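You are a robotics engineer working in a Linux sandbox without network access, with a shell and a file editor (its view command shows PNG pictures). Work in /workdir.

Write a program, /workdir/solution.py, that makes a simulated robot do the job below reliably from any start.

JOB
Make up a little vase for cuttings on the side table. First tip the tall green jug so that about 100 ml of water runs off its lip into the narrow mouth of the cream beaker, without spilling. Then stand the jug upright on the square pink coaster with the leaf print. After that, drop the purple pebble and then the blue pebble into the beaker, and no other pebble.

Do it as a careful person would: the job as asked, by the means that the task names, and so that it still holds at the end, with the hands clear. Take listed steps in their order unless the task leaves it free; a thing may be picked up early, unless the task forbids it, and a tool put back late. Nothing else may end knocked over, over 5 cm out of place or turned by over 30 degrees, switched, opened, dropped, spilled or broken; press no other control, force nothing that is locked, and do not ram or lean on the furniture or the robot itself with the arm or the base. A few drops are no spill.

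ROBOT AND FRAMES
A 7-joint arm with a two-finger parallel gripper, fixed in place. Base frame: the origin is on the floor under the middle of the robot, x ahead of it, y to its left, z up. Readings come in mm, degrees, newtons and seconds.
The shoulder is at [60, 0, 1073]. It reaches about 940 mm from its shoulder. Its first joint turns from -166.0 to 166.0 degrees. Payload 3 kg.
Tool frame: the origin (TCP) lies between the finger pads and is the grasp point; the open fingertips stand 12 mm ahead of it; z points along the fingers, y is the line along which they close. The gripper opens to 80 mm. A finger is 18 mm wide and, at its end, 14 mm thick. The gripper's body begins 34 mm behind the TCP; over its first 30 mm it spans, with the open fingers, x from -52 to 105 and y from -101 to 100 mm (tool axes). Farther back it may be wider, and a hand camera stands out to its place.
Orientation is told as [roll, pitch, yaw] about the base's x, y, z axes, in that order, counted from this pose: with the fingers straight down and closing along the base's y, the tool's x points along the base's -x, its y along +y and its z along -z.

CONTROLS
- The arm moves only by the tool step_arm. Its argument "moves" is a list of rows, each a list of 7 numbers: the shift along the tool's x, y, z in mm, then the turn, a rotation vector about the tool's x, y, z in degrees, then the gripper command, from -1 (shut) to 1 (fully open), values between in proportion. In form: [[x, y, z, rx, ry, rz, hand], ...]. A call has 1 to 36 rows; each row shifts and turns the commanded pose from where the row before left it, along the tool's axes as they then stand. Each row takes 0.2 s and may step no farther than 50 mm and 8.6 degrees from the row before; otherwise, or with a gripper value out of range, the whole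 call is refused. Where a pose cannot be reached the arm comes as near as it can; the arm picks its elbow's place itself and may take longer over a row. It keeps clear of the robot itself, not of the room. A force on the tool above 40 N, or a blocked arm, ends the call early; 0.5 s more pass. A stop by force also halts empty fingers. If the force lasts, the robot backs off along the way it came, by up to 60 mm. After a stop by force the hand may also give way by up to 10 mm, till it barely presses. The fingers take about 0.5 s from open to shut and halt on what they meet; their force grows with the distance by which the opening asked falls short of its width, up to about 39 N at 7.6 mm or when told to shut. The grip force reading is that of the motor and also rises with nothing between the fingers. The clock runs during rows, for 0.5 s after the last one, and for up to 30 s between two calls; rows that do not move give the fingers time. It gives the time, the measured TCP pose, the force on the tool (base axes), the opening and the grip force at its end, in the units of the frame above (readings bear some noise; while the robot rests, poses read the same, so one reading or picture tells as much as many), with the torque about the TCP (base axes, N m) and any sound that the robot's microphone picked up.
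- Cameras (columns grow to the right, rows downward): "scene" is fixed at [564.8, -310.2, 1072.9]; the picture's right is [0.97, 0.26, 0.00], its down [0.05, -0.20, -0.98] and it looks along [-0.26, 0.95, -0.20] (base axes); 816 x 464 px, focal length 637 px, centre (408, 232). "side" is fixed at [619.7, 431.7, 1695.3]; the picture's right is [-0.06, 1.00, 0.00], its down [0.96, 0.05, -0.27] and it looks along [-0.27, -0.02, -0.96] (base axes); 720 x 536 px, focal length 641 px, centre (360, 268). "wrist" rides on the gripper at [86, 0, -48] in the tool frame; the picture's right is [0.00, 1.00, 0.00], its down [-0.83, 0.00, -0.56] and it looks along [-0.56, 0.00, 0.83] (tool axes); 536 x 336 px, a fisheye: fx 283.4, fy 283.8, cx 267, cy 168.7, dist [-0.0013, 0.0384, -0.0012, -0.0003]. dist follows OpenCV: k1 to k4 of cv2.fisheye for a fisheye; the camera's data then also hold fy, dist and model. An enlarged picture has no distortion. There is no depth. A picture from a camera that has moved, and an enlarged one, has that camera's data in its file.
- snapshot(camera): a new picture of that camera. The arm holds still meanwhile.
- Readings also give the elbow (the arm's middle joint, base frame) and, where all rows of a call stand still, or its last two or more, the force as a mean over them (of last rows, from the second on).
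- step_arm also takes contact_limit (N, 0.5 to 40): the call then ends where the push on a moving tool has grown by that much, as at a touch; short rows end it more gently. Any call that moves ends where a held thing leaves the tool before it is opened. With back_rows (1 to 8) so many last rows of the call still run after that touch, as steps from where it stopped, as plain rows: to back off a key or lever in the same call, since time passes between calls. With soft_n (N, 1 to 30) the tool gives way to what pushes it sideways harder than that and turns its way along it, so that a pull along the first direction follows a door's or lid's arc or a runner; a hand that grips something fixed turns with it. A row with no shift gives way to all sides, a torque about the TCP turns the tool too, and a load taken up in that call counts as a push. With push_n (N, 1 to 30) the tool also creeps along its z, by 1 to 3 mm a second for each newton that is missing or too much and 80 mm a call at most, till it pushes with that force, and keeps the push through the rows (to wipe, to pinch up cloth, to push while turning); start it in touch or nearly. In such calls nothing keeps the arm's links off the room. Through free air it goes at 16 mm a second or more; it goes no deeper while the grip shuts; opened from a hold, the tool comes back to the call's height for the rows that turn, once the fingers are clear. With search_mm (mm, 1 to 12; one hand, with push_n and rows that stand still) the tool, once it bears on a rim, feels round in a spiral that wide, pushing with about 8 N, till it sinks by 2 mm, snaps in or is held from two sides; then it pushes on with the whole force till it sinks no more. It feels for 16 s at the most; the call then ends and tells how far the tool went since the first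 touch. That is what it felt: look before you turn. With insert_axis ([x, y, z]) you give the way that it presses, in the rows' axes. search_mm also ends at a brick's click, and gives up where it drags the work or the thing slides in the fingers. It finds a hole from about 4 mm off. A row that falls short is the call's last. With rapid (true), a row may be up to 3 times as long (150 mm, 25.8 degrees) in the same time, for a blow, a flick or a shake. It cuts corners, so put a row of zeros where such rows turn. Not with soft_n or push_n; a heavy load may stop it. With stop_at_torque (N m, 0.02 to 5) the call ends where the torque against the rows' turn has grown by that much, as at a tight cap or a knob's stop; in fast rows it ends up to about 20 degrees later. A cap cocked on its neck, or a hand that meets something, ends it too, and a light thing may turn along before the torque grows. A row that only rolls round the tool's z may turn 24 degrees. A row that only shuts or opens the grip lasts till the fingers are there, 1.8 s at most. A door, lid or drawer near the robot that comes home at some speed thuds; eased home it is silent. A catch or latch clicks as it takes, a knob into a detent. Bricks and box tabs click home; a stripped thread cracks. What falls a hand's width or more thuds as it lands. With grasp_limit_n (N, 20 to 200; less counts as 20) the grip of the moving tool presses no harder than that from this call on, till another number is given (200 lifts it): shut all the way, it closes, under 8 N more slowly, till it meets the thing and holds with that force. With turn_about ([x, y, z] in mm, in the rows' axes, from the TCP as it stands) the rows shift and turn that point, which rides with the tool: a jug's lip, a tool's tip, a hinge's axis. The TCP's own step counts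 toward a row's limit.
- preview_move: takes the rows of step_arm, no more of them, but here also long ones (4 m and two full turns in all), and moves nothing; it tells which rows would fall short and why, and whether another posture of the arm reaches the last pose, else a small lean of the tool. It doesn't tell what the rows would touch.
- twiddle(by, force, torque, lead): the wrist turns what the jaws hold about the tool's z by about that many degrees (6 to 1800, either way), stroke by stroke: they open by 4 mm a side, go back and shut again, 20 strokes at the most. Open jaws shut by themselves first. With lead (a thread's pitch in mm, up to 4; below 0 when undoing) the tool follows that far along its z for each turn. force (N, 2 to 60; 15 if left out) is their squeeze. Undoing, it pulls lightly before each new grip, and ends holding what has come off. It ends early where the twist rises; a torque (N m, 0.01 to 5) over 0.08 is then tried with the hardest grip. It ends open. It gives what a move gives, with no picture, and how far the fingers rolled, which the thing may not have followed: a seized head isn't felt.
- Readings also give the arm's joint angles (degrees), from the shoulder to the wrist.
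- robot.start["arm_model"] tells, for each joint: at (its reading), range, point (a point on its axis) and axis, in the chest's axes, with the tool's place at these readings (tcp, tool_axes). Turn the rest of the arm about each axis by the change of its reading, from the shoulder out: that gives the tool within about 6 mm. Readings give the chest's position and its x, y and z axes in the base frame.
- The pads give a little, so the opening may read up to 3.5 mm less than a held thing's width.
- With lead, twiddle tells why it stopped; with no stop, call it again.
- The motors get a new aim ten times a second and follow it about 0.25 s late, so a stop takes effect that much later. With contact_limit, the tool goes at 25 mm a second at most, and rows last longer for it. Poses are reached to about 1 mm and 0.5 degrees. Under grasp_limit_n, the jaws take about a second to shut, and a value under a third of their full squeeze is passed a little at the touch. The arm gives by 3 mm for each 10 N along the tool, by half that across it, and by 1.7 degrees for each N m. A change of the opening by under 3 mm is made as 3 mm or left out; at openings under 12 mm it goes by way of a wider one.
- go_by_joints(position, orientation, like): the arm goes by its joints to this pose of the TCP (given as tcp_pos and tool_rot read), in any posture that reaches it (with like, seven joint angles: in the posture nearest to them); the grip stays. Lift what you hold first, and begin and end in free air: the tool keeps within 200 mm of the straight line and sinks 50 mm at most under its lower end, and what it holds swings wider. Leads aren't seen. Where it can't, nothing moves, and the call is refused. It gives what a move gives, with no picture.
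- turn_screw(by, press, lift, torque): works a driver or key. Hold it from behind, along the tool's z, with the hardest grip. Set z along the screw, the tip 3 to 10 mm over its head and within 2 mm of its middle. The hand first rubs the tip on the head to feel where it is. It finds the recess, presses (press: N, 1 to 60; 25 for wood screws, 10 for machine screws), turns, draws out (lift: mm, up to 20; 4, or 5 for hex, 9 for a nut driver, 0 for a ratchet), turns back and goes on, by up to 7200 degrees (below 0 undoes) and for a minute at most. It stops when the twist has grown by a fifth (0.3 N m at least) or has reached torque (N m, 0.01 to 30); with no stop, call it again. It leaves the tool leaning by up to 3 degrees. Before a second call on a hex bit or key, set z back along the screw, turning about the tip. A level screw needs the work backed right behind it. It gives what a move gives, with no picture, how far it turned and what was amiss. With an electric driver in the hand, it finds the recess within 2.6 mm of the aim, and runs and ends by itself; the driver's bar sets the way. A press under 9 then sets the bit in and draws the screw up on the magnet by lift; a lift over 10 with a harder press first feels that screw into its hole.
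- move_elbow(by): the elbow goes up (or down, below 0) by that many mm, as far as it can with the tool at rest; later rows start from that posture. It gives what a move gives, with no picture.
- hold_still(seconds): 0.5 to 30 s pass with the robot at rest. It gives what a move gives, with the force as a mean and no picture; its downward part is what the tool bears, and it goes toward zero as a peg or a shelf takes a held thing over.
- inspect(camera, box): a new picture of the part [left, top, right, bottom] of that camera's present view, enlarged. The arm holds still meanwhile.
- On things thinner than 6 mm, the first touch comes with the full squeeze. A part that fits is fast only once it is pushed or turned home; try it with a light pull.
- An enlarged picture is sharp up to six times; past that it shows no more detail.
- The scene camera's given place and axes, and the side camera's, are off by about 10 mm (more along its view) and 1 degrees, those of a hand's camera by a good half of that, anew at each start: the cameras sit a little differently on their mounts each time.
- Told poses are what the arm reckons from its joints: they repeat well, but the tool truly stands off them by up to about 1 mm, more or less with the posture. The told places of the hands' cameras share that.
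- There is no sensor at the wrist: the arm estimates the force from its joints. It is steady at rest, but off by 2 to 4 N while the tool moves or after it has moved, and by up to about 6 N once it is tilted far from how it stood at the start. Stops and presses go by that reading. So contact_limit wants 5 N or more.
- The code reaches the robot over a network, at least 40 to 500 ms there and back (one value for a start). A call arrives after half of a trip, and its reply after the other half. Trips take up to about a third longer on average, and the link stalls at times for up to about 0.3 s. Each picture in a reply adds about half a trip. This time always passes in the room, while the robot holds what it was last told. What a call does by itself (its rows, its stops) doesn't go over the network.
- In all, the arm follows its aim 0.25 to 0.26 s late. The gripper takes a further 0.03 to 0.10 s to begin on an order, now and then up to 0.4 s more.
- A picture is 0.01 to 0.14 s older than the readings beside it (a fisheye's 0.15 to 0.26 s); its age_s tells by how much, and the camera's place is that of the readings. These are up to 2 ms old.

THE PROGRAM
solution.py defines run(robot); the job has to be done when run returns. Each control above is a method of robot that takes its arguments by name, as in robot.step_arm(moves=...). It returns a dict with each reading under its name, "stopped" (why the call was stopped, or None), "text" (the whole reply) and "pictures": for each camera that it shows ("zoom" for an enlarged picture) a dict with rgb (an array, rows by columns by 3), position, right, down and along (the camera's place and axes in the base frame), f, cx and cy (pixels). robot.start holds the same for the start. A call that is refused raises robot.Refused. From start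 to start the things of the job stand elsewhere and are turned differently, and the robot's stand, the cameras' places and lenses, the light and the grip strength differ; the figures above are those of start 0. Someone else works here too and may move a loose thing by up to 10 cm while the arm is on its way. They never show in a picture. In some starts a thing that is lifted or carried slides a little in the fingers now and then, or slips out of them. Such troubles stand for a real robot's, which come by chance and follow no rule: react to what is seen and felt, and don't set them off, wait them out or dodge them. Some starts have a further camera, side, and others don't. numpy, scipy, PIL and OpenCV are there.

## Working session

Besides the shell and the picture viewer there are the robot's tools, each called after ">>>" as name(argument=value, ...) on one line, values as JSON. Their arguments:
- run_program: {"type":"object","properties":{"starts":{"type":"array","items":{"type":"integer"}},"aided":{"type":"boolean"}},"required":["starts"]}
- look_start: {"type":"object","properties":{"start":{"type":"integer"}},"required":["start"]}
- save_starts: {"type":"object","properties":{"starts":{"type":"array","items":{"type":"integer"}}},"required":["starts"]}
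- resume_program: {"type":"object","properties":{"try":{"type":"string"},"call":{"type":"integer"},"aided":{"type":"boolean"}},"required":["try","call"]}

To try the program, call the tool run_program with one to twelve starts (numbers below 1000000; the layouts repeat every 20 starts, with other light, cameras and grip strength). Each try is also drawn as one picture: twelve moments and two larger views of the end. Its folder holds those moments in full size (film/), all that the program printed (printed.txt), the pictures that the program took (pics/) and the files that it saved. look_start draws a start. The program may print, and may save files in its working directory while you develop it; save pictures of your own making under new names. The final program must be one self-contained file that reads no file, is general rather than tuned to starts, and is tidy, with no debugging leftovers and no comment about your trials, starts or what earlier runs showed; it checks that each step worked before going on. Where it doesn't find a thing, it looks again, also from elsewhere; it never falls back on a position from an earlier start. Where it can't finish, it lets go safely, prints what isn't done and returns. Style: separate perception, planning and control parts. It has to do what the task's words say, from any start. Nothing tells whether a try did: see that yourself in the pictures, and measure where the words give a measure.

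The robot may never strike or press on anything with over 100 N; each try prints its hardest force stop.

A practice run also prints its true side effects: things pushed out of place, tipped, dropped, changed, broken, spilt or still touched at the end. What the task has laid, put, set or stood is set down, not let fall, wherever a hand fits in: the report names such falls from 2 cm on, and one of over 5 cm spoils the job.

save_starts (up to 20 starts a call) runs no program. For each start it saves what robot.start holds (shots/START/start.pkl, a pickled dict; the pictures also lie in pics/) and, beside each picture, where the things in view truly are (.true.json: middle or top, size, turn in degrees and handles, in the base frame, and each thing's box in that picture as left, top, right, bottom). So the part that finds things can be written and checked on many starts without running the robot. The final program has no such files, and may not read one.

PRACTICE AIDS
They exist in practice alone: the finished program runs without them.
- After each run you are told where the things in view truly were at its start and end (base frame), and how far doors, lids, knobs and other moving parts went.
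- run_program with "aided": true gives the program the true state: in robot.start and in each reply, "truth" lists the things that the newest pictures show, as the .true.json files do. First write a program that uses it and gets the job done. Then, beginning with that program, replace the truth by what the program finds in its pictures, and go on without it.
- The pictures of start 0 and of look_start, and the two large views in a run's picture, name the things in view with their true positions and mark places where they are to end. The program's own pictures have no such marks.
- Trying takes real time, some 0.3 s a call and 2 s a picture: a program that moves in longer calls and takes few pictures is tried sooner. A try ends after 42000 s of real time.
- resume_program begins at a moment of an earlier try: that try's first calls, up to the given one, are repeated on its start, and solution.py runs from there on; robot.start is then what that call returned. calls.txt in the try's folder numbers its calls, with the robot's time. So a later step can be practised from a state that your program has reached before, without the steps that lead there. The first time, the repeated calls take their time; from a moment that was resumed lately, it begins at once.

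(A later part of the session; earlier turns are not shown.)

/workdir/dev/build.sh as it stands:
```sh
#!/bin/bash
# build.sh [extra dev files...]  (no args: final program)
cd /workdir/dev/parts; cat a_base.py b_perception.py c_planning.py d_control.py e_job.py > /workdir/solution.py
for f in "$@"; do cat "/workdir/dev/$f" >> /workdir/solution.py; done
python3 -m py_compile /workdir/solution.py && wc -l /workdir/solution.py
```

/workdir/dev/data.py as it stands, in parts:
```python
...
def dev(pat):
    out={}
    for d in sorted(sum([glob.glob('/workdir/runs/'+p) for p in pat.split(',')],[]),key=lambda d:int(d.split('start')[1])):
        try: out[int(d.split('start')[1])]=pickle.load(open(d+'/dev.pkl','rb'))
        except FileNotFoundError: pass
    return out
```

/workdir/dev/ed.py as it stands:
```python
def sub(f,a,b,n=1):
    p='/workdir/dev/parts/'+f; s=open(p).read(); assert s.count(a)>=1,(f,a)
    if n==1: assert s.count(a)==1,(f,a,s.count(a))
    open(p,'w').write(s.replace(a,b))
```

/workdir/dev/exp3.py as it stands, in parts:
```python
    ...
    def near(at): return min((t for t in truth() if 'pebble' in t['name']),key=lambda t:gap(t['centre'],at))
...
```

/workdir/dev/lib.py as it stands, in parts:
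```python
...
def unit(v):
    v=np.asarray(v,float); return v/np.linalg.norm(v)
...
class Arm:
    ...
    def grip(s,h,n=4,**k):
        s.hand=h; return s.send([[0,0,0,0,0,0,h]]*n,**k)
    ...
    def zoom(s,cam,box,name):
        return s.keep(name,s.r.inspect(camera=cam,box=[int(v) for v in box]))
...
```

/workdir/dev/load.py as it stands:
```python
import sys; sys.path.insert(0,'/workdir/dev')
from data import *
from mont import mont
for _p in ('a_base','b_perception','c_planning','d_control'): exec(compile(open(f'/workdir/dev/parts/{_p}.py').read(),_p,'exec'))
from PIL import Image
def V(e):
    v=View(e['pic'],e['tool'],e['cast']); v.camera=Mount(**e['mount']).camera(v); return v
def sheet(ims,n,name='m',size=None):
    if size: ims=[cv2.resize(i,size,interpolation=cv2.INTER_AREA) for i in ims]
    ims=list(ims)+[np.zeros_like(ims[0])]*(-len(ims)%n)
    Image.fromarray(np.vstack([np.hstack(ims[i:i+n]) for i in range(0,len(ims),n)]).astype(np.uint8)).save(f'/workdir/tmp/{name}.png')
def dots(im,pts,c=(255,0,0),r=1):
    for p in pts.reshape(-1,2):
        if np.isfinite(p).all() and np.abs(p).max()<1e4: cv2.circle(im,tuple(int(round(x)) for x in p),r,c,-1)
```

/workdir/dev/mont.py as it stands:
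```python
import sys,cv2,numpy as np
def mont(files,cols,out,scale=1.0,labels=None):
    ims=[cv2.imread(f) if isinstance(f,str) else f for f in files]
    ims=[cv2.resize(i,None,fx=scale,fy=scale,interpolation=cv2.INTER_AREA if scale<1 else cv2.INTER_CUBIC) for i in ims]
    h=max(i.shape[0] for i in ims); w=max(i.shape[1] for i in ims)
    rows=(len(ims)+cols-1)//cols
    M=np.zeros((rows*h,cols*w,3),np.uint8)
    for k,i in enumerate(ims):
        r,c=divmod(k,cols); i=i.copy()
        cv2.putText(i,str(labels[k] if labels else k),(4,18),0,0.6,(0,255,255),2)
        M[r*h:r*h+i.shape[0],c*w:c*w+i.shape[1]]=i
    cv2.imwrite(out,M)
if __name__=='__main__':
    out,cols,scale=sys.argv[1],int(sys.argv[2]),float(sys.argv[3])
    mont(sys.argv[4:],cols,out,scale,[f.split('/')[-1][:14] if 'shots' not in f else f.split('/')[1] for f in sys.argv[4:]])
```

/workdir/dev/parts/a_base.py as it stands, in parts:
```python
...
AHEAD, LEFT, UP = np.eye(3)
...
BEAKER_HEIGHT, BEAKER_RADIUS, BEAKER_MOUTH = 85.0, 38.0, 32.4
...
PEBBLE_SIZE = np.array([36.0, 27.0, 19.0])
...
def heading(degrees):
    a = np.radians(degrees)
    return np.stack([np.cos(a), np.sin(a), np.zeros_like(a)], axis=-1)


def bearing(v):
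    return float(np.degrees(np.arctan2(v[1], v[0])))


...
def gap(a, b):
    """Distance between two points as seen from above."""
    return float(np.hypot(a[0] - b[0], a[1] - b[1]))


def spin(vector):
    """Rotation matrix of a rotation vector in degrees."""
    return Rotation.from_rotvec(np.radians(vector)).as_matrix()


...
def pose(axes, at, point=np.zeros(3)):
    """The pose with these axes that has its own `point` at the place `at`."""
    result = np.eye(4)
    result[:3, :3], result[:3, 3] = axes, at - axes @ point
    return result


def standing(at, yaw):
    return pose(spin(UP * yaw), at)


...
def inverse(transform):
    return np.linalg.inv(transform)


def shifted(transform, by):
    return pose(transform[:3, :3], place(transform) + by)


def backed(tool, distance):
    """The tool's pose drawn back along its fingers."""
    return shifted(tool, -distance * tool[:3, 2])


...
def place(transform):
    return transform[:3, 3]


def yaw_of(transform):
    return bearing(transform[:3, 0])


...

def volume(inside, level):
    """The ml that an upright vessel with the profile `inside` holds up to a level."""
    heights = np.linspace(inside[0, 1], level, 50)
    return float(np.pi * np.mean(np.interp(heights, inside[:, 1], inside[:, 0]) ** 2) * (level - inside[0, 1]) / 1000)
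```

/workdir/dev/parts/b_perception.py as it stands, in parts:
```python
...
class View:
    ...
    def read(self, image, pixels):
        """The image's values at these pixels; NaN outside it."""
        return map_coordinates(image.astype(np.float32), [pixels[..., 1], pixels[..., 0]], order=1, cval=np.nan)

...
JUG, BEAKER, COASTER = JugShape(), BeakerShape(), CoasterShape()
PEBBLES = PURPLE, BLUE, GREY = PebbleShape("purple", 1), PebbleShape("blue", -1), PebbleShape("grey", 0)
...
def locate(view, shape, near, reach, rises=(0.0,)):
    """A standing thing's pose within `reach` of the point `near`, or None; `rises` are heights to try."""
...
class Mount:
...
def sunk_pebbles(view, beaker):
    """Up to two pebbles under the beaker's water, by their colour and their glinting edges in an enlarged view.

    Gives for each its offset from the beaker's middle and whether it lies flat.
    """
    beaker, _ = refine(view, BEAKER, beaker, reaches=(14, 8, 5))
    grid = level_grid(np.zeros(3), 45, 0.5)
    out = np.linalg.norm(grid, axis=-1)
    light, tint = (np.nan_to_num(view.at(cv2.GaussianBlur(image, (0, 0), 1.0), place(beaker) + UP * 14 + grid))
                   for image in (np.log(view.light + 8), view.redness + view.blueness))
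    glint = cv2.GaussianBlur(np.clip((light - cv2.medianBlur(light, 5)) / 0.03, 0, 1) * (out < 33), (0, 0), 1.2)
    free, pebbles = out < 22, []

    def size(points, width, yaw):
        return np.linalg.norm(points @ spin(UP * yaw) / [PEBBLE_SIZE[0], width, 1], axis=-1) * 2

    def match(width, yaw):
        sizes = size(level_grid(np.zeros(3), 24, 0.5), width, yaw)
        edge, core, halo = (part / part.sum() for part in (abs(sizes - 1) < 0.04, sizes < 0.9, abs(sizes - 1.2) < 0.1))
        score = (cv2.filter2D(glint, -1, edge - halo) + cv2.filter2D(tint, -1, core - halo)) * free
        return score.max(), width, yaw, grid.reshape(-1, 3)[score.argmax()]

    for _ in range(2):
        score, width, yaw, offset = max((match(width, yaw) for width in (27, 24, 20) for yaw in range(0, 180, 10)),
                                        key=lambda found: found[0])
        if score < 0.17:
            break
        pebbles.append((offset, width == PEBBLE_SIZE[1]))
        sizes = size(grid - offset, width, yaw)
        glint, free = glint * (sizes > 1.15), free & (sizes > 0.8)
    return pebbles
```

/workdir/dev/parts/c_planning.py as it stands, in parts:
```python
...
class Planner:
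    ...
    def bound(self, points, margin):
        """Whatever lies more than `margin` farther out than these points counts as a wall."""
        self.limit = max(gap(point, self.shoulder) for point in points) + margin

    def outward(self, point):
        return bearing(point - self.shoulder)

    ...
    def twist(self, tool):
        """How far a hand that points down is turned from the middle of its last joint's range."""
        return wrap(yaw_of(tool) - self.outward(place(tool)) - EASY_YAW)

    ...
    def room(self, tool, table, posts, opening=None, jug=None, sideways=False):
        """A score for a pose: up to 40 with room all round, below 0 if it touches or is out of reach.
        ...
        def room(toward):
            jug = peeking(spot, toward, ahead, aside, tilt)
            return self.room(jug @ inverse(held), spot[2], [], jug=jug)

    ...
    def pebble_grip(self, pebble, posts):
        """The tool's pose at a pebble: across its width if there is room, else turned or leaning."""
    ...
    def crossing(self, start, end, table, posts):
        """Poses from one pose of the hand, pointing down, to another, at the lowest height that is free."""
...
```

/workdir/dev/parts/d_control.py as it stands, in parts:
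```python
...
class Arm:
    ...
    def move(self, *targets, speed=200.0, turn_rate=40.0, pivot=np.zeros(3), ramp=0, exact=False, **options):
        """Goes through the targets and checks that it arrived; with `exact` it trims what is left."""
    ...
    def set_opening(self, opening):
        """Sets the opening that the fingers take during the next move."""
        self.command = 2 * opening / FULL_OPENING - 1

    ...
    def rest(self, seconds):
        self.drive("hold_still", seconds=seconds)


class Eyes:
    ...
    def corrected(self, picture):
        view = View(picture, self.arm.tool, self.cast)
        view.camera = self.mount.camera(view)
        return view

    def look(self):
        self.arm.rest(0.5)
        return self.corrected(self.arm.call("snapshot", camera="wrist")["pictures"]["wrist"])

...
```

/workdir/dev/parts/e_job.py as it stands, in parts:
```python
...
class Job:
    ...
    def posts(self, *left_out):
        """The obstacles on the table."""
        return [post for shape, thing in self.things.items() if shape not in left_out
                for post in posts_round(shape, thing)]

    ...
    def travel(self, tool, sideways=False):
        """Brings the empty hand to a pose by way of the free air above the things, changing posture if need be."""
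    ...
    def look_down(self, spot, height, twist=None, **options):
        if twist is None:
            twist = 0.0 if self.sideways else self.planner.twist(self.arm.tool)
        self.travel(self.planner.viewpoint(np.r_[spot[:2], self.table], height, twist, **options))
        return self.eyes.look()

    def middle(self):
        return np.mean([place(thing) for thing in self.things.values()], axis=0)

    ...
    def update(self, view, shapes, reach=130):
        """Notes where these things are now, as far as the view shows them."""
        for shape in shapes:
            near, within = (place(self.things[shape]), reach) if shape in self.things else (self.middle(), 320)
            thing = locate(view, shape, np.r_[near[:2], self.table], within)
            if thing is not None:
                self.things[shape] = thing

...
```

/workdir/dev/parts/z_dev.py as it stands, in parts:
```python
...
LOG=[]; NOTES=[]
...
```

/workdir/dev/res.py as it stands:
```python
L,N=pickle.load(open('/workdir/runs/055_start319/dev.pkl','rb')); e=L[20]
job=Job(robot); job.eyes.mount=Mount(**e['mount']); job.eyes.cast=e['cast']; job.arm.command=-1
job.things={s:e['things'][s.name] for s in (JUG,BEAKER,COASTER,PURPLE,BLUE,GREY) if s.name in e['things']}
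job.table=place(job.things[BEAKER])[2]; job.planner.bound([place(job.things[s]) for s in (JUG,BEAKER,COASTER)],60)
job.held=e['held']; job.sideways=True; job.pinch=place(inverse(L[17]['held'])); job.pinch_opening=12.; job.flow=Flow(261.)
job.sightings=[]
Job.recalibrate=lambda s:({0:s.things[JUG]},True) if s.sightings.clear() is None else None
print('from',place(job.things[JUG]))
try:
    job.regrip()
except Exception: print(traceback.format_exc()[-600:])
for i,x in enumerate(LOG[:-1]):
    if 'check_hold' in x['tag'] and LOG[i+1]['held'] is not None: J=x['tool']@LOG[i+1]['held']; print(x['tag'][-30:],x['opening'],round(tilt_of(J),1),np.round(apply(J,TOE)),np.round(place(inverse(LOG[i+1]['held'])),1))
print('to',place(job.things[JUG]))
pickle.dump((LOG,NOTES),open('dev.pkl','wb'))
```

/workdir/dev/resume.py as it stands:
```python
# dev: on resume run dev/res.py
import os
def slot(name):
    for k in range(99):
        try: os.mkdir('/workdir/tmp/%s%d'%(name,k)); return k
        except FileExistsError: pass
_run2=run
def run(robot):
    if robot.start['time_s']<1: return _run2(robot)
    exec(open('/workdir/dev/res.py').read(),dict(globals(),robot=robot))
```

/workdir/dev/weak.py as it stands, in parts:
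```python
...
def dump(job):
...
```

```bash
cd /workdir
cat > dev/res9.py <<'E'
# dev: two drops by the truth; first one perhaps tilted on purpose
import json
k=slot('rslot'); var=eval(open('/workdir/dev/resvar.txt').read())[k]
job=Job(robot); arm=job.arm; P=job.planner; job.table=690.
TT=lambda n,tr:[t for t in tr if n in t['name']]
def std(t): return standing(np.array([*t['centre'][:2],690.]),t['yaw'])
def truth(): return robot.snapshot(camera='wrist')['truth']
tr=truth()
j=TT('jug',tr)[0]; jug=standing(np.array([*j['centre'][:2],695.])-26.5*heading(j['yaw']+90.),j['yaw']+90.)
job.things={JUG:jug,BEAKER:std(TT('beaker',tr)[0])}
for s,n in ((PURPLE,'purple'),(BLUE,'blue'),(GREY,'grey')):
    if TT(n,tr): job.things[s]=std(TT(n,tr)[0])
P.bound([place(t) for t in job.things.values()],60); job.table_middle=job.middle()
def inside(tr):
    b=TT('beaker',tr)[0]; job.things[BEAKER]=std(b); c=np.array([*b['centre'][:2],690.])
    return [dict(n=t['name'][0],o=(np.array(t['centre'])-c).round(1).tolist(),tilt=t.get('tilt') or 0,yaw=t['yaw'],size=t['size']) for t in TT('pebble',tr) if gap(t['centre'],c)<36]
def short(st): return ' '.join('%s(%g,%g,%g)t%d y%d'%(s['n'],*s['o'],s['tilt'],s['yaw']%180) for s in st)
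def pick(shape,turn=0):
    p=job.things[shape]; posts=job.posts(shape); arm.set_opening(50)
    g=P.pebble_grip(p if not turn else standing(place(p),yaw_of(p)+turn),posts)
    job.travel(backed(g,90)); t=TT(shape.name.split()[0],truth())[0]
    sh=place(std(t))-place(p); g=shifted(g,sh); job.things[shape]=std(t)
    arm.move(backed(g,25)); arm.move(g,speed=40,exact=True); arm.grip(0,5); arm.move(backed(g,45),speed=90)
    return g
def drop(shape,g,aim,axis,roll=0,pitch=0,up=1.5,opn=10):
    p=job.things[shape]; b=place(job.things[BEAKER]); posts=job.posts(shape,BEAKER)
    def at(y): return pose(spin(UP*y)@spin(np.array([roll,pitch,0.])),b+np.r_[aim[:2],BEAKER_HEIGHT+up+9.5],UP*9.5)@inverse(p)@g
    ys=[axis,axis+180] if axis is not None else [yaw_of(p)+P.outward(b)-P.outward(place(p))+d for d in (0,30,-30,60,-60,90,-90)]
    d=max(map(at,ys),key=lambda d:min(15,P.room(d,690,posts))-100*(abs(P.twist(d))>150))
    arm.move(*P.crossing(arm.tool,shifted(d,UP*38),690,posts),speed=120); arm.move(d,speed=60,exact=True); arm.rest(0.5)
    w=arm.opening; f=arm.readings['force']; t0=time.time(); arm.grip(arm.opening+opn); t1=time.time()
    view=job.look_down(b,420); z=job.eyes.zoom(view,b+UP*70,50); t2=time.time()
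    st=inside(LOG[-2]['truth']); del job.things[shape]
    return dict(state=st,wall=(round(t1-t0),round(t2-t1)),w=w,aim=np.round(aim[:2],1).tolist(),axis=axis,moved=(place(job.things[BEAKER])-b)[:2].round(1).tolist(),f=f)
exec(open('/workdir/dev/strat.py').read())
g=pick(PURPLE)
r1=drop(PURPLE,g,np.array(var.get('a1',(0,0)),float),var.get('y1'),var.get('roll',0),var.get('pitch',0),var.get('up1',1.5),var.get('opn1',10))
s=r1['state'][0]; r2=None
plan=STRAT[var['s']](s,var)
if plan is not None:
    g=pick(BLUE,var.get('turn',0)); r2=drop(BLUE,g,**plan)
print(var,short(r1['state']),r1['wall'],*(('| aim',r2['aim'],round(r2['axis'] or 0)%180,short(r2['state']),r2['wall'],r2['moved']) if r2 else ()))
open('/workdir/tmp/res9.jsonl','a').write(json.dumps(dict(var=var,r1=r1,r2=r2,cwd=os.getcwd()))+'\n')
pickle.dump([e for e in LOG],open('dev.pkl','wb'))
E
cp dev/res9.py dev/res.py
cat > dev/strat.py <<'E'
def _o(s): return np.r_[s['o'][:2],0.]
def opp(s,v):
    o=_o(s)
    if np.linalg.norm(o)<10: return None
    return dict(aim=-unit(o)*v.get('d',9),axis=bearing(o)+90)
def centre(s,v):
    o=_o(s)
    if np.linalg.norm(o)<10: return None
    return dict(aim=unit(o)*v.get('d',0),axis=bearing(o)+v.get('rel',90),up=v.get('up',1.5),opn=v.get('opn',10))
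STRAT=dict(opp=opp,centre=centre,none=lambda s,v:None)
E
echo "[dict(s='opp',roll=20,up1=6)]" > dev/resvar.txt; rm -rf tmp/rslot*; dev/build.sh parts/z_dev.py resume.py; cat shots/0/pics/*wrist*.true.json | head -c 1500
```

```text
1706 /workdir/solution.py
{"time_s": 0.0, "things": [{"name": "enamel jug", "centre": [512.0, 413.0, 805.0], "size": [130.0, 183.0, 230.0], "yaw": 135.0, "tilt": 0, "foot_top_z": [690.0, 920.0], "box": [167, 206, 258, 331]}, {"name": "stoneware beaker", "centre": [415.0, 521.0, 732.0], "size": [76.0, 72.0, 85.0], "yaw": 84.0, "tilt": 0, "foot_top_z": [690.0, 775.0], "box": [247, 178, 287, 231]}, {"name": "printed coaster", "centre": [647.0, 566.0, 692.0], "size": [95.0, 95.0, 5.0], "yaw": -70.0, "tilt": 0, "foot_top_z": [690.0, 695.0], "box": [262, 243, 308, 272]}, {"name": "polished pebble", "centre": [340.0, 421.0, 699.0], "size": [36.0, 27.0, 19.0], "yaw": -94.0, "tilt": 0, "foot_top_z": [690.0, 709.0], "box": [205, 154, 223, 169]}, {"name": "polished pebble", "centre": [286.0, 482.0, 699.0], "size": [36.0, 27.0, 19.0], "yaw": 102.0, "tilt": 0, "foot_top_z": [690.0, 709.0], "box": [234, 127, 254, 142]}]}
```

>>> resume_program(try="104_start614", call=121, aided=true)

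```text
start 614: the program crashed; ended at 192 s after 1 calls; force stops 0; side effects: none; picture: runs/105_start614/film.png
truly, at the start (base frame, mm): enamel jug middle [532.0, 436.0, 805.0], turned -45.0 degrees; stoneware beaker middle [455.0, 583.0, 732.0], turned -3.0 degrees; printed coaster middle [698.0, 593.0, 692.0], turned -133.0 degrees; polished pebble middle [365.0, 447.0, 699.0], turned 32.0 degrees; polished pebble middle [324.0, 585.0, 699.0], turned 119.0 degrees
truly, at the end (base frame, mm): enamel jug middle [683.0, 570.0, 810.0], turned 148.0 degrees; stoneware beaker middle [455.0, 583.0, 732.0], turned -3.0 degrees; printed coaster middle [698.0, 594.0, 692.0], turned -133.0 degrees; polished pebble middle [365.0, 447.0, 699.0], turned 32.0 degrees; polished pebble middle [324.0, 585.0, 699.0], turned 119.0 degrees
Traceback (most recent call last):
  File "solution.py", line 1706, in run
    exec(open('/workdir/dev/res.py').read(),dict(globals(),robot=robot))
    ~~~~^^^^^^^^^^^^^^^^^^^^^^^^^^^^^^^^^^^^^^^^^^^^^^^^^^^^^^^^^^^^^^^^
  File "<string>", line 36, in <module>
  File "<string>", line 19, in pick
KeyError: <<run_path>.PebbleShape object at 0x7ff0ba48a3c0>
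```

```bash
cd /workdir && python3 - <<'E'
s=open('dev/res9.py').read()
s=s.replace("""for s,n in ((PURPLE,'purple'),(BLUE,'blue'),(GREY,'grey')):
    if TT(n,tr): job.things[s]=std(TT(n,tr)[0])
""","""def near(shape,tr): return min(TT('pebble',tr),key=lambda t:gap(t['centre'],place(job.things[shape])))
job.update(job.eyes.corrected(LOG[-1]['pic']),PEBBLES)
for s in PEBBLES:
    if s in job.things: job.things[s]=std(near(s,tr))
if var.get('v'): print({s.name:place(t).round().tolist() for s,t in job.things.items()})
""")
s=s.replace("t=TT(shape.name.split()[0],truth())[0]","t=near(shape,truth())")
s=s.replace("dict(n=t['name'][0],","dict(n='',ft=t['foot_top_z'],")
open('dev/res9.py','w').write(s)
E
cp dev/res9.py dev/res.py; echo "[dict(s='opp',roll=20,up1=6,v=1)]" > dev/resvar.txt; rm -rf tmp/rslot*
```

```text
(no output)
```

>>> resume_program(try="104_start614", call=121, aided=true)

```text
start 614: the program crashed; ended at 192 s after 1 calls; force stops 0; side effects: none; picture: runs/106_start614/film.png
truly, at the start (base frame, mm): enamel jug middle [532.0, 436.0, 805.0], turned -45.0 degrees; stoneware beaker middle [455.0, 583.0, 732.0], turned -3.0 degrees; printed coaster middle [698.0, 593.0, 692.0], turned -133.0 degrees; polished pebble middle [365.0, 447.0, 699.0], turned 32.0 degrees; polished pebble middle [324.0, 585.0, 699.0], turned 119.0 degrees
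truly, at the end (base frame, mm): enamel jug middle [683.0, 570.0, 810.0], turned 148.0 degrees; stoneware beaker middle [455.0, 583.0, 732.0], turned -3.0 degrees; polished pebble middle [365.0, 447.0, 699.0], turned 32.0 degrees; polished pebble middle [324.0, 585.0, 699.0], turned 119.0 degrees
Traceback (most recent call last):
  File "solution.py", line 1706, in run
    exec(open('/workdir/dev/res.py').read(),dict(globals(),robot=robot))
    ~~~~^^^^^^^^^^^^^^^^^^^^^^^^^^^^^^^^^^^^^^^^^^^^^^^^^^^^^^^^^^^^^^^^
  File "<string>", line 12, in <module>
IndexError: list index out of range
```

```bash
cd /workdir && sed -i "s/job.update(job.eyes.corrected(LOG\[-1\]\['pic'\]),PEBBLES)/job.update(job.eyes.look(),PEBBLES)/" dev/res9.py && cp dev/res9.py dev/res.py; rm -rf tmp/rslot*
```

```text
(no output)
```

>>> resume_program(try="104_start614", call=121, aided=true)

```text
start 614: the program crashed; ended at 193 s after 3 calls; force stops 0; side effects: none; picture: runs/107_start614/film.png
truly, at the start (base frame, mm): enamel jug middle [532.0, 436.0, 805.0], turned -45.0 degrees; stoneware beaker middle [455.0, 583.0, 732.0], turned -3.0 degrees; printed coaster middle [698.0, 593.0, 692.0], turned -133.0 degrees; polished pebble middle [365.0, 447.0, 699.0], turned 32.0 degrees; polished pebble middle [324.0, 585.0, 699.0], turned 119.0 degrees
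truly, at the end (base frame, mm): enamel jug middle [683.0, 570.0, 810.0], turned 148.0 degrees; stoneware beaker middle [455.0, 583.0, 732.0], turned -3.0 degrees; polished pebble middle [365.0, 447.0, 699.0], turned 32.0 degrees; polished pebble middle [324.0, 585.0, 699.0], turned 119.0 degrees
{'green jug': [697.0, 592.0, 695.0], 'cream beaker': [455.0, 583.0, 690.0]}
Traceback (most recent call last):
  File "solution.py", line 1706, in run
    exec(open('/workdir/dev/res.py').read(),dict(globals(),robot=robot))
    ~~~~^^^^^^^^^^^^^^^^^^^^^^^^^^^^^^^^^^^^^^^^^^^^^^^^^^^^^^^^^^^^^^^^
  File "<string>", line 39, in <module>
  File "<string>", line 22, in pick
KeyError: <<run_path>.PebbleShape object at 0x7f74ec4423c0>
```

```bash
tail -1 /workdir/tmp/res9.jsonl
```

```text
tail: cannot open '/workdir/tmp/res9.jsonl' for reading: No such file or directory
```

```bash
cd /workdir && python3 - <<'E'
s=open('dev/res9.py').read()
a=s.index("job.update(job.eyes.look(),PEBBLES)"); b=s.index("if var.get('v')")
s=s[:a]+"job.things[PURPLE]=standing(np.array([365.,447,690]),32.); job.things[BLUE]=standing(np.array([324.,585,690]),119.)\n"+s[b:]
open('dev/res9.py','w').write(s)
E
cp dev/res9.py dev/res.py; rm -rf tmp/rslot*; ls runs/107_start614/pics
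```

```text
151_wrist.json
151_wrist.png
153_wrist.json
153_wrist.png
```

View /workdir/runs/104_start614/film.png

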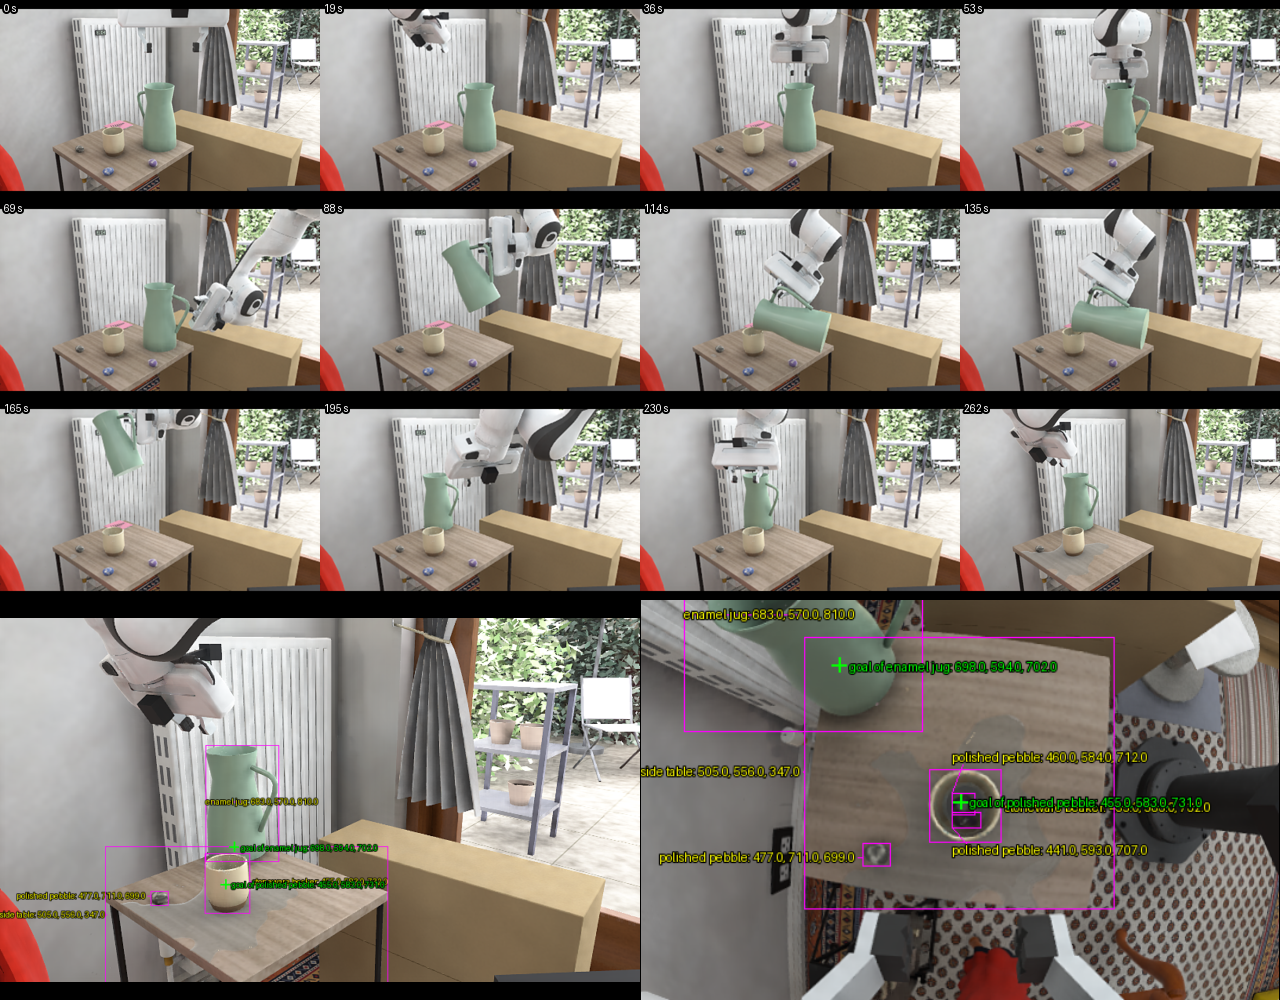

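>>> resume_program(try="104_start614", call=121, aided=true)

```text
start 614: the program ran to its end; ended at 217 s after 15 calls; force stops 0; side effects: none; picture: runs/108_start614/film.png
truly, at the start (base frame, mm): enamel jug middle [532.0, 436.0, 805.0], turned -45.0 degrees; stoneware beaker middle [455.0, 583.0, 732.0], turned -3.0 degrees; printed coaster middle [698.0, 593.0, 692.0], turned -133.0 degrees; polished pebble middle [365.0, 447.0, 699.0], turned 32.0 degrees; polished pebble middle [324.0, 585.0, 699.0], turned 119.0 degrees
truly, at the end (base frame, mm): enamel jug middle [683.0, 570.0, 810.0], turned 148.0 degrees; stoneware beaker middle [455.0, 583.0, 732.0], turned -3.0 degrees; polished pebble middle [324.0, 585.0, 699.0], turned 119.0 degrees; polished pebble middle [477.0, 711.0, 699.0], turned -135.0 degrees; side table middle [505.0, 556.0, 347.0], turned -135.0 degrees
{'green jug': [697.0, 592.0, 695.0], 'cream beaker': [455.0, 583.0, 690.0], 'purple pebble': [365.0, 447.0, 690.0], 'blue pebble': [324.0, 585.0, 690.0]}
{'s': 'opp', 'roll': 20, 'up1': 6, 'v': 1} (0,9,13)t168 y13 (5, 12)
```

```bash
tail -1 /workdir/tmp/res9.jsonl
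```

```text
{"var": {"s": "opp", "roll": 20, "up1": 6, "v": 1}, "r1": {"state": [{"n": "", "ft": [690.0, 717.0], "o": [0.0, 9.0, 13.0], "tilt": 168, "yaw": 13.0, "size": [36.0, 27.0, 19.0]}], "wall": [5, 12], "w": 25.8, "aim": [0.0, 0.0], "axis": null, "moved": [0.0, 0.0], "f": [-0.8, 0.6, -0.1]}, "r2": null, "cwd": "/workdir/runs/108_start614"}
```

```bash
cd /workdir && cat > dev/strat.py <<'E'
def _o(s): return np.r_[s['o'][:2],0.]
def opp(s,v):
    o=_o(s)
    if np.linalg.norm(o)<10: return None
    return dict(aim=-unit(o)*v.get('d',10 if s['o'][2]>=16 else 13),axis=bearing(o)+90)
def centre(s,v):
    o=_o(s)
    if np.linalg.norm(o)<10: return None
    return dict(aim=unit(o)*v.get('d',0),axis=bearing(o)+v.get('rel',90),up=v.get('up',1.5),opn=v.get('opn',10))
STRAT=dict(opp=opp,centre=centre,none=lambda s,v:None)
E
cat > dev/resvar.txt <<'E'
[dict(s='opp',a1=(0,13),y1=0),dict(s='opp',a1=(12,0),y1=90,roll=25,up1=6),dict(s='opp',a1=(0,-12),y1=0,roll=25,up1=6),dict(s='opp',a1=(-6,0),y1=90,roll=30,up1=8),dict(s='opp',a1=(0,0),y1=45,pitch=15,up1=6),dict(s='opp',a1=(0,-5),y1=0,roll=35,up1=8)]
E
rm -rf tmp/rslot*
```

```text
(no output)
```

>>> resume_program(try="104_start614", call=121, aided=true)

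```text
start 614: the program ran to its end; ended at 240 s after 30 calls; force stops 0; side effects: none; picture: runs/109_start614/film.png
truly, at the start (base frame, mm): enamel jug middle [532.0, 436.0, 805.0], turned -45.0 degrees; stoneware beaker middle [455.0, 583.0, 732.0], turned -3.0 degrees; printed coaster middle [698.0, 593.0, 692.0], turned -133.0 degrees; polished pebble middle [365.0, 447.0, 699.0], turned 32.0 degrees; polished pebble middle [324.0, 585.0, 699.0], turned 119.0 degrees
truly, at the end (base frame, mm): enamel jug middle [683.0, 570.0, 810.0], turned 148.0 degrees; stoneware beaker middle [455.0, 583.0, 732.0], turned -3.0 degrees; polished pebble middle [447.0, 578.0, 703.0], turned 143.0 degrees; polished pebble middle [477.0, 711.0, 699.0], turned -135.0 degrees; side table middle [505.0, 556.0, 347.0], turned -135.0 degrees
{'s': 'opp', 'a1': (0, 13), 'y1': 0} (10,13,18)t134 y87 (5, 12) | aim [-6.1, -7.9] 142 (10,16,20)t109 y112 (-8,-5,13)t0 y143 (4, 9) [0.0, 0.0]
```

>>> resume_program(try="104_start614", call=121, aided=true)

```text
start 614: the program ran to its end; ended at 243 s after 32 calls; force stops 0; side effects: none; picture: runs/110_start614/film.png
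truly, at the start (base frame, mm): enamel jug middle [532.0, 436.0, 805.0], turned -45.0 degrees; stoneware beaker middle [455.0, 583.0, 732.0], turned -3.0 degrees; printed coaster middle [698.0, 593.0, 692.0], turned -133.0 degrees; polished pebble middle [365.0, 447.0, 699.0], turned 32.0 degrees; polished pebble middle [324.0, 585.0, 699.0], turned 119.0 degrees
truly, at the end (base frame, mm): enamel jug middle [683.0, 570.0, 810.0], turned 148.0 degrees; stoneware beaker middle [456.0, 582.0, 732.0], turned -2.0 degrees; polished pebble middle [466.0, 579.0, 703.0], turned -121.0 degrees; polished pebble middle [477.0, 711.0, 699.0], turned -135.0 degrees; side table middle [505.0, 556.0, 347.0], turned -135.0 degrees
{'s': 'opp', 'a1': (12, 0), 'y1': 90, 'roll': 25, 'up1': 6} (-11,5,17)t65 y59 (8, 28) | aim [9.1, -4.1] 66 (-12,6,16)t83 y67 (10,-3,13)t0 y59 (5, 10) [0.0, 0.0]
```

>>> resume_program(try="104_start614", call=121, aided=true)

```text
start 614: the program ran to its end; ended at 244 s after 31 calls; force stops 0; side effects: none; picture: runs/111_start614/film.png
truly, at the start (base frame, mm): enamel jug middle [532.0, 436.0, 805.0], turned -45.0 degrees; stoneware beaker middle [455.0, 583.0, 732.0], turned -3.0 degrees; printed coaster middle [698.0, 593.0, 692.0], turned -133.0 degrees; polished pebble middle [365.0, 447.0, 699.0], turned 32.0 degrees; polished pebble middle [324.0, 585.0, 699.0], turned 119.0 degrees
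truly, at the end (base frame, mm): enamel jug middle [683.0, 570.0, 810.0], turned 148.0 degrees; stoneware beaker middle [455.0, 583.0, 732.0], turned -3.0 degrees; polished pebble middle [452.0, 596.0, 706.0], turned -6.0 degrees; polished pebble middle [477.0, 711.0, 699.0], turned -135.0 degrees; side table middle [505.0, 556.0, 347.0], turned -135.0 degrees
{'s': 'opp', 'a1': (0, -12), 'y1': 0, 'roll': 25, 'up1': 6} (0,-10,13)t0 y5 (7, 21) | aim [-0.0, 13.0] 0 (-2,-12,13)t0 y5 (-3,13,16)t83 y174 (4, 10) [0.0, 0.0]
```

>>> resume_program(try="104_start614", call=121, aided=true)

```text
start 614: the program ran to its end; ended at 217 s after 15 calls; force stops 0; side effects: spilled 7 ml or g; something was spilt; picture: runs/112_start614/film.png
truly, at the start (base frame, mm): enamel jug middle [532.0, 436.0, 805.0], turned -45.0 degrees; stoneware beaker middle [455.0, 583.0, 732.0], turned -3.0 degrees; printed coaster middle [698.0, 593.0, 692.0], turned -133.0 degrees; polished pebble middle [365.0, 447.0, 699.0], turned 32.0 degrees; polished pebble middle [324.0, 585.0, 699.0], turned 119.0 degrees
truly, at the end (base frame, mm): enamel jug middle [683.0, 570.0, 810.0], turned 148.0 degrees; stoneware beaker middle [455.0, 583.0, 732.0], turned -3.0 degrees; polished pebble middle [324.0, 585.0, 699.0], turned 119.0 degrees; polished pebble middle [477.0, 711.0, 699.0], turned -135.0 degrees; side table middle [505.0, 556.0, 347.0], turned -135.0 degrees
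{'s': 'opp', 'a1': (-6, 0), 'y1': 90, 'roll': 30, 'up1': 8} (7,-1,13)t0 y73 (44, 23)
```

>>> resume_program(try="104_start614", call=121, aided=true)

```text
start 614: the program ran to its end; ended at 217 s after 15 calls; force stops 0; side effects: none; picture: runs/113_start614/film.png
truly, at the start (base frame, mm): enamel jug middle [532.0, 436.0, 805.0], turned -45.0 degrees; stoneware beaker middle [455.0, 583.0, 732.0], turned -3.0 degrees; printed coaster middle [698.0, 593.0, 692.0], turned -133.0 degrees; polished pebble middle [365.0, 447.0, 699.0], turned 32.0 degrees; polished pebble middle [324.0, 585.0, 699.0], turned 119.0 degrees
truly, at the end (base frame, mm): enamel jug middle [683.0, 570.0, 810.0], turned 148.0 degrees; stoneware beaker middle [455.0, 583.0, 732.0], turned -3.0 degrees; polished pebble middle [324.0, 585.0, 699.0], turned 119.0 degrees; polished pebble middle [477.0, 711.0, 699.0], turned -135.0 degrees; side table middle [505.0, 556.0, 347.0], turned -135.0 degrees
{'s': 'opp', 'a1': (0, 0), 'y1': 45, 'pitch': 15, 'up1': 6} (4,8,13)t0 y173 (5, 14)
```

>>> resume_program(try="104_start614", call=121, aided=true)

```text
start 614: the program ran to its end; ended at 216 s after 15 calls; force stops 0; side effects: none; picture: runs/114_start614/film.png
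truly, at the start (base frame, mm): enamel jug middle [532.0, 436.0, 805.0], turned -45.0 degrees; stoneware beaker middle [455.0, 583.0, 732.0], turned -3.0 degrees; printed coaster middle [698.0, 593.0, 692.0], turned -133.0 degrees; polished pebble middle [365.0, 447.0, 699.0], turned 32.0 degrees; polished pebble middle [324.0, 585.0, 699.0], turned 119.0 degrees
truly, at the end (base frame, mm): enamel jug middle [683.0, 570.0, 810.0], turned 148.0 degrees; stoneware beaker middle [455.0, 583.0, 732.0], turned -3.0 degrees; polished pebble middle [324.0, 585.0, 699.0], turned 119.0 degrees; polished pebble middle [477.0, 711.0, 699.0], turned -135.0 degrees; side table middle [505.0, 556.0, 347.0], turned -135.0 degrees
{'s': 'opp', 'a1': (0, -5), 'y1': 0, 'roll': 35, 'up1': 8} (1,-6,13)t0 y9 (5, 19)
```

```bash
cd /workdir; cp -r dev/parts tmp/parts_clean1; cat dev/ed.py; grep -n "def level_grid" -A6 dev/parts/b_perception.py; grep -n "class PebbleShape" -A42 dev/parts/b_perception.py
```

```text
def sub(f,a,b,n=1):
    p='/workdir/dev/parts/'+f; s=open(p).read(); assert s.count(a)>=1,(f,a)
    if n==1: assert s.count(a)==1,(f,a,s.count(a))
    open(p,'w').write(s.replace(a,b))
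51:def level_grid(middle, reach, step=MAP_STEP):
52-    """Points on a level square round `middle`: a picture read at them is a map seen from above."""
53-    steps = np.arange(-reach, reach + step / 2, step)
54-    return middle + steps[:, None, None] * LEFT + steps[None, :, None] * AHEAD
55-
56-
57-def ring(radius, z, count):
188:class PebbleShape(Shape):
189-    """`hue` is the sign of the redness that comes with the pebble's blueness, or 0 for one without colour."""
190-    height, yaws, reaches = PEBBLE_SIZE[2] / 2, np.arange(0.0, 180.0, 15.0), (6, 4, 4)
191-
192-    def __init__(self, colour, hue):
193-        self.name, self.hue = colour + " pebble", hue
194-
195-    def vivid(self, view):
196-        return ((view.blueness > 0.16) & (view.redness < 0.9 * view.blueness) & (view.light > 60)).astype(np.float32)
197-
198-    def mask(self, view):
199-        vivid = self.vivid(view)
200-        amount, red = (cv2.GaussianBlur(part.astype(np.float32), (0, 0), 7) for part in (vivid, vivid * view.redness))
201-        if self.hue == 0:
202-            return np.clip((view.blueness - view.redness + 0.17) / 0.08, 0, 1) * (amount < 0.01)
203-        return np.clip((view.blueness + 0.06) / 0.15, 0, 1) * (amount > 0.02) * (self.hue * (red - 0.01 * amount) > 0)
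204-
205-    def tone(self, view):
206-        return 150 * (view.blueness - 0.6 * view.redness * (self.hue <= 0))
207-
208-    def top(self):
209-        points, _ = ring(1.0, 0, 32)
210-        return points * PEBBLE_SIZE / 2, unit(points / PEBBLE_SIZE)
211-
212-    def outline(self, eye):
213-        half, middle = PEBBLE_SIZE / 2, UP * self.height
214-        axes = axes_from((eye - middle) / half, AHEAD)
215-        points, along = (part @ axes.T * half for part in ring(1.0, 0, 32))
216-        return points + middle, unit(along), -unit(np.cross(along, points + middle - eye))
217-
218-    def plausible(self, view, thing):
219-        """It has its colour, and there is wood round it."""
220-        coloured = np.nan_to_num(view.at(self.vivid(view), level_grid(place(thing) + UP * self.height, 10))).mean()
221-        around = apply(thing, ring(27, 0, 60)[0])
222-        tints = np.column_stack([view.at(view.redness, around), view.at(view.blueness, around)])
223-        light = view.at(view.light, around)
224-        wood = (np.abs(tints - WOOD_TINT) < 0.1).all(axis=1) & (np.abs(light - np.roll(light, 1)) < 0.06 * light)
225-        return wood.mean() > 0.4 and (self.hue == 0 or coloured > 0.15)
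226-
227-
228-JUG, BEAKER, COASTER = JugShape(), BeakerShape(), CoasterShape()
229-PEBBLES = PURPLE, BLUE, GREY = PebbleShape("purple", 1), PebbleShape("blue", -1), PebbleShape("grey", 0)
230-
```

```bash
cd /workdir && cat > tmp/s2.py <<'E'
exec(open('dev/load.py').read())
import glob,pickle,json,sys
ims=[]
for l in open('tmp/res9.jsonl').readlines()[int(sys.argv[1]):]:
    r=json.loads(l); L=pickle.load(open(r['cwd']+'/dev.pkl','rb'))
    e=[e for e in L if 'zoom' in e['tag']][0]; v=V(e)
    b=e['things']['cream beaker']; s=sunk_pebbles(v,b); t=r['r1']['state'][0]
    print(r['cwd'][-12:-9],t['o'],t['tilt'],t['yaw']%180,[(x[0][:2].tolist(),*x[1:]) for x in s])
    ims.append(e['pic']['rgb'])
sheet(ims,4,size=(300,300))
E
python3 tmp/s2.py 0
```

```text
108 [0.0, 9.0, 13.0] 168 13.0 [([5.5, 12.0], np.True_)]
109 [10.0, 13.0, 18.0] 134 87.0 [([15.0, 11.0], np.False_)]
110 [-11.0, 5.0, 17.0] 65 59.0 [([-13.5, 1.5], np.False_)]
111 [0.0, -10.0, 13.0] 0 5.0 [([5.0, -7.5], np.True_)]
112 [7.0, -1.0, 13.0] 0 73.0 [([2.5, -2.0], np.True_)]
113 [4.0, 8.0, 13.0] 0 173.0 [([12.5, 10.5], np.True_)]
114 [1.0, -6.0, 13.0] 0 9.0 [([6.0, -3.0], np.True_)]
```

View /workdir/tmp/m.png

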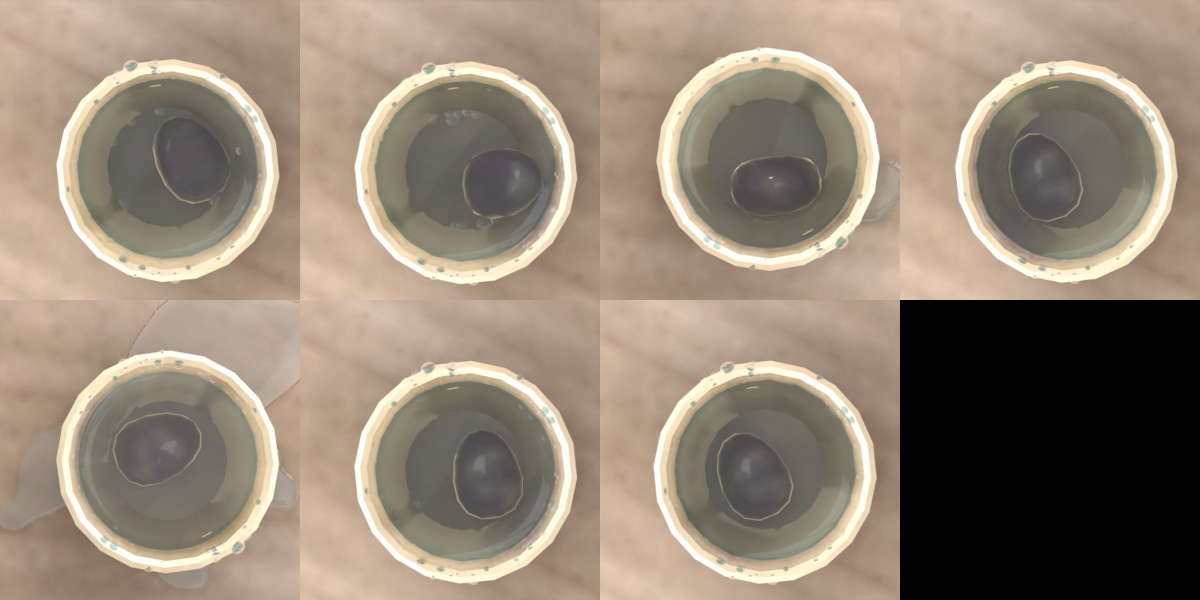

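```bash
cd /workdir && python3 - <<'E'
exec(open('dev/ed.py').read())
sub('a_base.py','''def volume(inside, level):''','''def oval_size(points, width, yaw):
    """How many times as large as a pebble's outline, seen from above, the like ovals through the points are."""
    return np.linalg.norm(points @ spin(UP * yaw) / [PEBBLE_SIZE[0], width, 1], axis=-1) * 2


def volume(inside, level):''')
sub('b_perception.py','''    def size(points, width, yaw):
        return np.linalg.norm(points @ spin(UP * yaw) / [PEBBLE_SIZE[0], width, 1], axis=-1) * 2

''','')
sub('b_perception.py','sizes = size(level_grid','sizes = oval_size(level_grid')
sub('b_perception.py','sizes = size(grid','sizes = oval_size(grid')
sub('b_perception.py','pebbles.append((offset, width == PEBBLE_SIZE[1]))','pebbles.append((offset, width, yaw))')
sub('b_perception.py',"Gives for each its offset from the beaker's middle and whether it lies flat.","Gives for each its offset from the beaker's middle, its width as seen from above and its yaw.")
E
cat > tmp/s2.py <<'E'
exec(open('dev/load.py').read())
import glob,pickle,json,sys
ims=[]
for l in open('tmp/res9.jsonl').readlines()[int(sys.argv[1]):]:
    r=json.loads(l); L=pickle.load(open(r['cwd']+'/dev.pkl','rb'))
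    i=[i for i,e in enumerate(L) if 'zoom' in e['tag']][0]; e=L[i]; v=V(e)
    b=locate(V(L[i-1]),BEAKER,place(e['things']['cream beaker']),40); s=sunk_pebbles(v,b); t=r['r1']['state'][0]
    print(r['cwd'][-12:-9],t['o'],t['tilt'],t['yaw']%180,[(x[0][:2].tolist(),*x[1:]) for x in s])
    ims.append(e['pic']['rgb'])
sheet(ims,4,size=(300,300))
E
python3 tmp/s2.py 0
```

```text
108 [0.0, 9.0, 13.0] 168 13.0 [([0.5, 11.5], 27, 10)]
109 [10.0, 13.0, 18.0] 134 87.0 [([8.5, 15.5], 27, 110)]
110 [-11.0, 5.0, 17.0] 65 59.0 [([-11.0, 4.5], 24, 60)]
111 [0.0, -10.0, 13.0] 0 5.0 [([0.5, -8.5], 27, 0)]
112 [7.0, -1.0, 13.0] 0 73.0 [([6.0, 1.0], 27, 70)]
113 [4.0, 8.0, 13.0] 0 173.0 [([5.5, 9.5], 27, 170)]
114 [1.0, -6.0, 13.0] 0 9.0 [([1.5, -3.5], 27, 10)]
```

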